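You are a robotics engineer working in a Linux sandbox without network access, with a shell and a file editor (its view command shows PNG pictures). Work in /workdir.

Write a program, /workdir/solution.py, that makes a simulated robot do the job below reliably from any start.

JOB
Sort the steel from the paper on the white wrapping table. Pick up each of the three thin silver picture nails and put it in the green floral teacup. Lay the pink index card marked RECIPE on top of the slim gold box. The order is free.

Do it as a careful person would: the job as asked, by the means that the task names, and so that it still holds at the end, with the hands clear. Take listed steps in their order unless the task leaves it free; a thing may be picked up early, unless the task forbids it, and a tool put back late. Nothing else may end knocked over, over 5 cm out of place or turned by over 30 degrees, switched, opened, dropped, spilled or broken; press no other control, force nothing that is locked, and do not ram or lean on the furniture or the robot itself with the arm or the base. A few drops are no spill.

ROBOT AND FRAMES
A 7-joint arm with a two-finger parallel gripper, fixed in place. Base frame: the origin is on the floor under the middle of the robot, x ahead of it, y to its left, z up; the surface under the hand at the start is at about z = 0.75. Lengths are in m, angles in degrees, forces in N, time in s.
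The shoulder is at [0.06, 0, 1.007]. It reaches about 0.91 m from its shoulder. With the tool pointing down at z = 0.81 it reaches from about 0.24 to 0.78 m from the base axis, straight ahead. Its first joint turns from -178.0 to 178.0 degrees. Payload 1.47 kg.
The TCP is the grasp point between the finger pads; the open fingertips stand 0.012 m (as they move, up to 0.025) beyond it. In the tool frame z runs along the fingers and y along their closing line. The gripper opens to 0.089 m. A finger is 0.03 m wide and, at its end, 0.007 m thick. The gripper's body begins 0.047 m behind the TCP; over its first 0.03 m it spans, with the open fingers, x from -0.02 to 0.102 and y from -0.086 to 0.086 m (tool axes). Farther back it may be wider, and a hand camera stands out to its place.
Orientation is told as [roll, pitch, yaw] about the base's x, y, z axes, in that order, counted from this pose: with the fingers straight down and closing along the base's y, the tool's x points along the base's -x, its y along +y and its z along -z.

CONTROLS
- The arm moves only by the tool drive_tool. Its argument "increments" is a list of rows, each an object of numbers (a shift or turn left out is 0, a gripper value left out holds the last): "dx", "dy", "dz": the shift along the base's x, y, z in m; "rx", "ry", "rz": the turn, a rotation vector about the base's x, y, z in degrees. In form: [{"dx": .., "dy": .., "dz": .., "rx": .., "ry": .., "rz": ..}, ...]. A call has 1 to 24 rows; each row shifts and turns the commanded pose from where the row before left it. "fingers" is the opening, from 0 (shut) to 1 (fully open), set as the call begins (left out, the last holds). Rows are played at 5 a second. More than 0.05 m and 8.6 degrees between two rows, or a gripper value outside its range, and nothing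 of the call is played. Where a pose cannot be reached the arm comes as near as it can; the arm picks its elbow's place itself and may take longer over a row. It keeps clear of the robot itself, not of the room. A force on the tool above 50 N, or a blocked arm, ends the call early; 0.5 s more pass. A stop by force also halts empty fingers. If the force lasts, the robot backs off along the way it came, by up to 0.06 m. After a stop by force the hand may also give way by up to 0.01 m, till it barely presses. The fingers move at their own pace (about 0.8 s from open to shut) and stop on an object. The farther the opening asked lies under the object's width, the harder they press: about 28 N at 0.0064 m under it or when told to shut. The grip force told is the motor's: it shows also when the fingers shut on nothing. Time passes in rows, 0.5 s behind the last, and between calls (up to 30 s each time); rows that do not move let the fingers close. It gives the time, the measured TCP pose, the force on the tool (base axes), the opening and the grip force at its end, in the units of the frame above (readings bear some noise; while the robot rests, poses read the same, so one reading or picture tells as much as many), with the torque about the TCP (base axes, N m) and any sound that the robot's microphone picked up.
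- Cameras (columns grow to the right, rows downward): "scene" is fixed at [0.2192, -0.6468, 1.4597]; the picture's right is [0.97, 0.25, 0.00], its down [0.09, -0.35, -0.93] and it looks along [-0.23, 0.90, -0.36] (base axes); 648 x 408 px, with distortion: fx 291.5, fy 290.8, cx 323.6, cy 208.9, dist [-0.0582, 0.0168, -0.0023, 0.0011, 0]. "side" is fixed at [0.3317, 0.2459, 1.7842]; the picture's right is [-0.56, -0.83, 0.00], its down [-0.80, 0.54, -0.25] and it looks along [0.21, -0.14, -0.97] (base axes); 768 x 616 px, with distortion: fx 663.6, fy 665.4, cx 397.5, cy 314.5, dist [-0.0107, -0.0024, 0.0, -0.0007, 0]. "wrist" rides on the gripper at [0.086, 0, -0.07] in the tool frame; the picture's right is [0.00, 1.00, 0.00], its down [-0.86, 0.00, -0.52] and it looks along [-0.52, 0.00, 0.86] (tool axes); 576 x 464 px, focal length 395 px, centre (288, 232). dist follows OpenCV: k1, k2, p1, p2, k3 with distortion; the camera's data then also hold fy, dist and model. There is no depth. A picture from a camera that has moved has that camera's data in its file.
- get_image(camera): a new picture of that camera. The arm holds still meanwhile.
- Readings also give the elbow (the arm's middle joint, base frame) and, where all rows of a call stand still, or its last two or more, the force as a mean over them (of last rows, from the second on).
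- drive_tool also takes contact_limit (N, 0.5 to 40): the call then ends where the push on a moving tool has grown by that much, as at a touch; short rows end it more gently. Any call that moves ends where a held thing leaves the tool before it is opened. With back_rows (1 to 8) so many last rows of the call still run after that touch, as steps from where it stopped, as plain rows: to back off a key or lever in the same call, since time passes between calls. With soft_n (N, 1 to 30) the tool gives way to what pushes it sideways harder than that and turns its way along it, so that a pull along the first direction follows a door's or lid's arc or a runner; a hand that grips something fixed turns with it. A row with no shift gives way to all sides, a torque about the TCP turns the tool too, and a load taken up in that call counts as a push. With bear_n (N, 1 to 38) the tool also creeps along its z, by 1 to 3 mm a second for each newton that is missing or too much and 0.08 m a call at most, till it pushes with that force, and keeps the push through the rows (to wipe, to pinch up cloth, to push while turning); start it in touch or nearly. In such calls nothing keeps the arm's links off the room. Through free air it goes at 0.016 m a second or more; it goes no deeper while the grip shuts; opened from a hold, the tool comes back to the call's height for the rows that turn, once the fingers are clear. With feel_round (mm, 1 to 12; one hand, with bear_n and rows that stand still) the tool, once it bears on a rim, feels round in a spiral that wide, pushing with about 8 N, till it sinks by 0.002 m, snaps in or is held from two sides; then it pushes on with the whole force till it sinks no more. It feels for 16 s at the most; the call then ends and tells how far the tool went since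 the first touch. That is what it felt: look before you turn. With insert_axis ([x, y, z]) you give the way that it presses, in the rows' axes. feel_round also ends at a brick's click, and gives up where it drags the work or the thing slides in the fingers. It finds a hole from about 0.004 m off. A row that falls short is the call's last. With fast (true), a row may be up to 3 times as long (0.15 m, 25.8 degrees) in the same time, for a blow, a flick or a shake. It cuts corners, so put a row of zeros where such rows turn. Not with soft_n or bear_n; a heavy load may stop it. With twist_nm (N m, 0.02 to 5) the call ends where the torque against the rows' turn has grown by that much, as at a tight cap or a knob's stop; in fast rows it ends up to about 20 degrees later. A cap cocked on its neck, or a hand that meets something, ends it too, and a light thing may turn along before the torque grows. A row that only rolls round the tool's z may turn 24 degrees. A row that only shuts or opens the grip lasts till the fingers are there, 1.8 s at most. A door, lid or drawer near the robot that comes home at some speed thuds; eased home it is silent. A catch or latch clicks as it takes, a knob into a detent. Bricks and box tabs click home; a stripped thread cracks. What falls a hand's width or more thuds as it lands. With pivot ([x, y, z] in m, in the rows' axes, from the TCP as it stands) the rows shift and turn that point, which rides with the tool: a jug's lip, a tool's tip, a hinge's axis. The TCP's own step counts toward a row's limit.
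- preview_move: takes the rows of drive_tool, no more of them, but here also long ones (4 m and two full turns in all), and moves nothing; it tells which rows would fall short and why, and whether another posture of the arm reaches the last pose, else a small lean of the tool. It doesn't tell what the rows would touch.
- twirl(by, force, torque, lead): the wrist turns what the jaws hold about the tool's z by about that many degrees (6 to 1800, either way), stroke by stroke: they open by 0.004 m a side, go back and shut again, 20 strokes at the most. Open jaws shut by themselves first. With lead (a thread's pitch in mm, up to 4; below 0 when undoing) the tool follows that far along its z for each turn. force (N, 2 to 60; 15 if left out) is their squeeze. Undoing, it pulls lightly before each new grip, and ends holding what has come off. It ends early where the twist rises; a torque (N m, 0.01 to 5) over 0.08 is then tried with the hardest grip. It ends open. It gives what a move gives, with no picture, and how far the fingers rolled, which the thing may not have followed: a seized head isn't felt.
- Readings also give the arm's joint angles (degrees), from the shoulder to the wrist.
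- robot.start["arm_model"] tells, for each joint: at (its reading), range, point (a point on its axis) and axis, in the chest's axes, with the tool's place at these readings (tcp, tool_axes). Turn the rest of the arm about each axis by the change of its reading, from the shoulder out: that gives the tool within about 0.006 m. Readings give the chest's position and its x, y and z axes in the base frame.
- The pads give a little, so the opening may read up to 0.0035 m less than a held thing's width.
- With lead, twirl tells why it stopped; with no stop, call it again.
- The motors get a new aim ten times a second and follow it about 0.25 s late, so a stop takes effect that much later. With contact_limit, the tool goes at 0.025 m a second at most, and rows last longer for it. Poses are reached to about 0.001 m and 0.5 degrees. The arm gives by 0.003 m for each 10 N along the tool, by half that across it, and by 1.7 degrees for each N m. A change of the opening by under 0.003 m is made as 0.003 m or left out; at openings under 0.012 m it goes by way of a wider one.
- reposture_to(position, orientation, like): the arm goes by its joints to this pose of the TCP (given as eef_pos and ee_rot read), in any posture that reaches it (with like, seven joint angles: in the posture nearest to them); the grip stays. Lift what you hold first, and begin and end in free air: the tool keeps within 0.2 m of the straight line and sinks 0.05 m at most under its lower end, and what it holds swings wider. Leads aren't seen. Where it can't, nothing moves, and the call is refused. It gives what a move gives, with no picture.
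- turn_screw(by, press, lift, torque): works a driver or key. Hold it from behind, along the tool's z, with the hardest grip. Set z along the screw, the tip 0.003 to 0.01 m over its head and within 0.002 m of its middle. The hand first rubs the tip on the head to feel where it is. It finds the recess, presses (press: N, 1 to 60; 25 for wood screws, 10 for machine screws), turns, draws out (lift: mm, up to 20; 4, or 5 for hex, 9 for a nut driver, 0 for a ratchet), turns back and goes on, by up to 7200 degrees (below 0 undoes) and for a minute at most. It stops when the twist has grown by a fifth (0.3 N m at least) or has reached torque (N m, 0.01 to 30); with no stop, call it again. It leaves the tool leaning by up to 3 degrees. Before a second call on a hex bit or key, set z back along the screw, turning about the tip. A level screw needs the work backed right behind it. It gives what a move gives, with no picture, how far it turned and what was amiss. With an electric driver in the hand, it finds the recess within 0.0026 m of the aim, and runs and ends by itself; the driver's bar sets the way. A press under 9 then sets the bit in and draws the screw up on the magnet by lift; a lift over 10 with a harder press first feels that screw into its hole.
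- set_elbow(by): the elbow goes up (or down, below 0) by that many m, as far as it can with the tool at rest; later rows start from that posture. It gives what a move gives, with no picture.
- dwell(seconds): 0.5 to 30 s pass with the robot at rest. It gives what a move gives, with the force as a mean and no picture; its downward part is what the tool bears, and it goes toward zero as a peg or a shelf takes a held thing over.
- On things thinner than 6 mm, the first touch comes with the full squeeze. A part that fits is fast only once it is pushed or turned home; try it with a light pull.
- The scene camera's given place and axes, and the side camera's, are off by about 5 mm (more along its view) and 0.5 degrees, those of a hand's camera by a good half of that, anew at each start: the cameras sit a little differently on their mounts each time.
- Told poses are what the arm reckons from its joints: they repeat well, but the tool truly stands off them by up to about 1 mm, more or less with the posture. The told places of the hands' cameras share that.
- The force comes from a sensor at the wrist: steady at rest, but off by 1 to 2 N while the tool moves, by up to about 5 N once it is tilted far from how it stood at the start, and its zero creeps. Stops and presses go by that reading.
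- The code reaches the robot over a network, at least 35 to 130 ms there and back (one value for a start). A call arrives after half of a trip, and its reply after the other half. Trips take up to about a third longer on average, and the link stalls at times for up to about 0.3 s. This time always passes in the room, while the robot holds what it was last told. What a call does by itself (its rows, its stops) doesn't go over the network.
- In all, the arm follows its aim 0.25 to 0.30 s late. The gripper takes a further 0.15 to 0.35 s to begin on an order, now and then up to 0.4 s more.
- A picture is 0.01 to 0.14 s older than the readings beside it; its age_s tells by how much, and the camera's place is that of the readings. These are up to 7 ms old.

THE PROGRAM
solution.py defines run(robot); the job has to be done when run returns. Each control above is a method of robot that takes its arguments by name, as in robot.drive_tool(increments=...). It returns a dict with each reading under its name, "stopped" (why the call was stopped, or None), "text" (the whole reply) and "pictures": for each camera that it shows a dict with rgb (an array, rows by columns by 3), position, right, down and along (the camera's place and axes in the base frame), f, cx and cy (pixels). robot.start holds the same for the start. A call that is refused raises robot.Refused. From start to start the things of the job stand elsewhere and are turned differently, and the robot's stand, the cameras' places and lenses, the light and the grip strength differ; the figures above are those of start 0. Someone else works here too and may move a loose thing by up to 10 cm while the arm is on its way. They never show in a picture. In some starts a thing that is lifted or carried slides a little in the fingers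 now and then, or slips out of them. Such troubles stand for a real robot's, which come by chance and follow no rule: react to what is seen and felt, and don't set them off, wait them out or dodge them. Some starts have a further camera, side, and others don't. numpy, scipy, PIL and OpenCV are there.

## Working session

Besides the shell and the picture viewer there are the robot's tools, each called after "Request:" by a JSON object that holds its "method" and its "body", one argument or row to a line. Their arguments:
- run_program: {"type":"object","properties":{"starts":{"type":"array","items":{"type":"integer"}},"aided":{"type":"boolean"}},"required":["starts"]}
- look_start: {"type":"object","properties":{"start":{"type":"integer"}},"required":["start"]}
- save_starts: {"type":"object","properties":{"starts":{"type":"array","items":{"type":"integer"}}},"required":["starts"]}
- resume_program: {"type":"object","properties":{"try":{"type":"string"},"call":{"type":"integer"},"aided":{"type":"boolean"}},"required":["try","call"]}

Start 0 reads:
time: 0.0
eef_pos: [0.4224, -0.1341, 1.1133]
ee_rot: [0.3, -0.1, -0.4]
force: [0.0, 0.0, 0.0]
torque: [0.0, 0.0, 0.0]
gripper_width: 0.0888
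grasp_force: 0.2
joint angles: [-39.2, -17.8, 15.2, 110.4, 4.9, 86.9, 155.4]
elbow: [0.037, 0.037, 1.3009]
chest position: [0.0001, -0.0001, 1.0069]
chest axes: [[1.0, -0.0004, 0.0], [0.0004, 1.0, 0.0], [0.0, 0.0, 1.0]]
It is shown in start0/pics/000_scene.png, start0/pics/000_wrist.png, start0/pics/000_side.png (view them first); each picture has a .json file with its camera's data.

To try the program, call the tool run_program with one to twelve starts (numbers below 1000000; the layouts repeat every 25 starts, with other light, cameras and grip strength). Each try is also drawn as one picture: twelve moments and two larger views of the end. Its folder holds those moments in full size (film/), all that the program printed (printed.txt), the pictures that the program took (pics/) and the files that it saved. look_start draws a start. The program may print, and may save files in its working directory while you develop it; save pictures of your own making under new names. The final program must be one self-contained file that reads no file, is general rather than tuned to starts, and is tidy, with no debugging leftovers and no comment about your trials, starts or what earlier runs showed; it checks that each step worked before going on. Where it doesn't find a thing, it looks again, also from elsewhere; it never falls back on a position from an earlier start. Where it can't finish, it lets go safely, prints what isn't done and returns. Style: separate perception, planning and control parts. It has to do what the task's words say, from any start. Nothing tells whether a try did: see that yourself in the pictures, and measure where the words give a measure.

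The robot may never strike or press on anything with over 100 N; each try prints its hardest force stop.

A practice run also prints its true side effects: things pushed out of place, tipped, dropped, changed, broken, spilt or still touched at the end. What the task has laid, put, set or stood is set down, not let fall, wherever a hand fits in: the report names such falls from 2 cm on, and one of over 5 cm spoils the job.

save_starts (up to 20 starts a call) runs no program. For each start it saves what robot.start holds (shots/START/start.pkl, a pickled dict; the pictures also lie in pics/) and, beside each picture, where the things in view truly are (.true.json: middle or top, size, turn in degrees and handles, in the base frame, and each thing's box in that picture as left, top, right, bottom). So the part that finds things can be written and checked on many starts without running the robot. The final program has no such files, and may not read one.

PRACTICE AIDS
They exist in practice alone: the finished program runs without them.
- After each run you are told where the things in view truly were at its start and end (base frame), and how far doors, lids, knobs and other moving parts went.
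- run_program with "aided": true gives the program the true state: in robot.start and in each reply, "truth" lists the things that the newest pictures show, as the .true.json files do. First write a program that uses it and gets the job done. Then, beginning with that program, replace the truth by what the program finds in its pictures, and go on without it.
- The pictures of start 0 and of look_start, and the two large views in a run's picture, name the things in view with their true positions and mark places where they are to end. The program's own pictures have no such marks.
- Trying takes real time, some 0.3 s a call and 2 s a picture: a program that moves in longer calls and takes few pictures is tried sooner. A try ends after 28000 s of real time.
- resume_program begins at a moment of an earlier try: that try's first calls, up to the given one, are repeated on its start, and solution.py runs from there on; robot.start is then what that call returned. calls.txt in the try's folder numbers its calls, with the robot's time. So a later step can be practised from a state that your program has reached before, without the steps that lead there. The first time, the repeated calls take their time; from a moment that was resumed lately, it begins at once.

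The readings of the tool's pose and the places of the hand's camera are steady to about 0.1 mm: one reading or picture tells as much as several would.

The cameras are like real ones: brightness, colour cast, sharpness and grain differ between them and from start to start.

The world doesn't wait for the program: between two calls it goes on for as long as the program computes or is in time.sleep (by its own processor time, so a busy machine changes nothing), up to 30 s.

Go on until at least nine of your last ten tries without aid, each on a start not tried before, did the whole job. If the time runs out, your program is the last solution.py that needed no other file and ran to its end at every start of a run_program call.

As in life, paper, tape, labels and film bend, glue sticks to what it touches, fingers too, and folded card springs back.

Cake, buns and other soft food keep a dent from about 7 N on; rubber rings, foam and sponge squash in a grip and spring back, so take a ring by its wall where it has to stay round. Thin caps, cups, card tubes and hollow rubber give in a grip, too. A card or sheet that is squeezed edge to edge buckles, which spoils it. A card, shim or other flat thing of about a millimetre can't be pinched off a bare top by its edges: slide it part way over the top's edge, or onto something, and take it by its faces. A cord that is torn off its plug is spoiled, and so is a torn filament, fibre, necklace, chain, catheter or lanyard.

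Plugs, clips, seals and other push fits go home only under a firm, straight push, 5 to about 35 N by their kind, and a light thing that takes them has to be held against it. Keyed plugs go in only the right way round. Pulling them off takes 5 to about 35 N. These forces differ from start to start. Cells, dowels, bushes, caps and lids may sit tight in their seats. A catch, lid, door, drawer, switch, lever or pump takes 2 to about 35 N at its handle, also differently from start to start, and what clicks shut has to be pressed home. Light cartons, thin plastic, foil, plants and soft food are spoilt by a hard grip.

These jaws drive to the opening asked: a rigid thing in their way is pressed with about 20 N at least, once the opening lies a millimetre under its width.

```bash
cd /workdir; ls -laR . | head -50; for f in start0/pics/*.json; do echo $f; cat $f; echo; done; nproc; python3 -c "import cv2, numpy, scipy; print(cv2.__version__, numpy.__version__, scipy.__version__)"
```

```text
.:
total 16
drwxr-xr-x  4 agent agent 4096 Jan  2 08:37 .
drwxr-xr-x 22 root  root  4096 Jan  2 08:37 ..
drwxr-xr-x  2 agent agent 4096 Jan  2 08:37 pics
drwxr-xr-x  3 agent agent 4096 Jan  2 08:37 start0

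./pics:
total 8
drwxr-xr-x 2 agent agent 4096 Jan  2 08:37 .
drwxr-xr-x 4 agent agent 4096 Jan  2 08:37 ..

./start0:
total 12
drwxr-xr-x 3 agent agent 4096 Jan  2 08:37 .
drwxr-xr-x 4 agent agent 4096 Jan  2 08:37 ..
drwxr-xr-x 2 agent agent 4096 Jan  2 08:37 pics

./start0/pics:
total 1504
drwxr-xr-x 2 agent agent   4096 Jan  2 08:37 .
drwxr-xr-x 3 agent agent   4096 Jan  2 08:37 ..
-rw-r--r-- 1 agent agent    275 Jan  1  1970 000_scene.json
-rw-r--r-- 1 agent agent 414800 Jan  1  1970 000_scene.png
-rw-r--r-- 1 agent agent    275 Jan  1  1970 000_side.json
-rw-r--r-- 1 agent agent 731350 Jan  1  1970 000_side.png
-rw-r--r-- 1 agent agent    196 Jan  1  1970 000_wrist.json
-rw-r--r-- 1 agent agent 367646 Jan  1  1970 000_wrist.png
start0/pics/000_scene.json
{"position": [0.2192, -0.6468, 1.4597], "right": [0.9681, 0.2504, 0.0], "down": [0.09, -0.3481, -0.9331], "along": [-0.2337, 0.9034, -0.3596], "f": 291.5, "cx": 323.6, "cy": 208.9, "fy": 290.8, "dist": [-0.0582, 0.0168, -0.0023, 0.0011, 0], "model": "radial", "age_s": 0.084}
start0/pics/000_side.json
{"position": [0.3317, 0.2459, 1.7842], "right": [-0.5608, -0.828, 0.0], "down": [-0.8016, 0.5429, -0.2502], "along": [0.2072, -0.1403, -0.9682], "f": 663.6, "cx": 397.5, "cy": 314.5, "fy": 665.4, "dist": [-0.0107, -0.0024, 0.0, -0.0007, 0], "model": "radial", "age_s": 0.091}
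start0/pics/000_wrist.json
{"position": [0.3365, -0.1329, 1.1831], "right": [0.0067, 1.0, 0.0049], "down": [0.8536, -0.0083, 0.5209], "along": [0.5209, 0.0007, -0.8536], "f": 394.7, "cx": 288.0, "cy": 232.0, "age_s": 0.044}
2
4.12.0 2.3.5 1.16.1
```

View /workdir/start0/pics/000_scene.png

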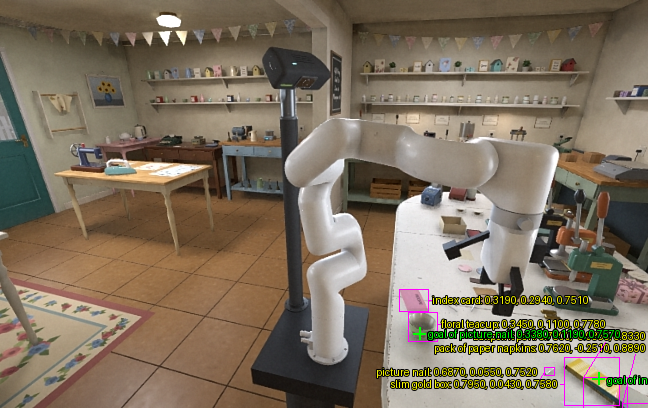

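View /workdir/start0/pics/000_wrist.png

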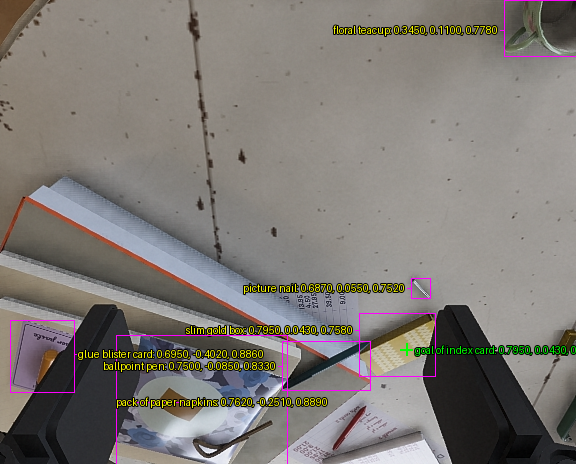

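View /workdir/start0/pics/000_side.png

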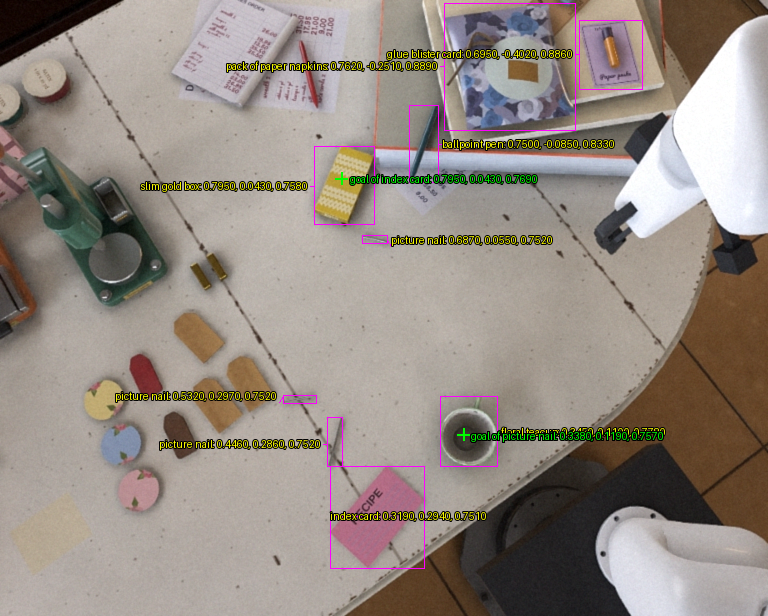

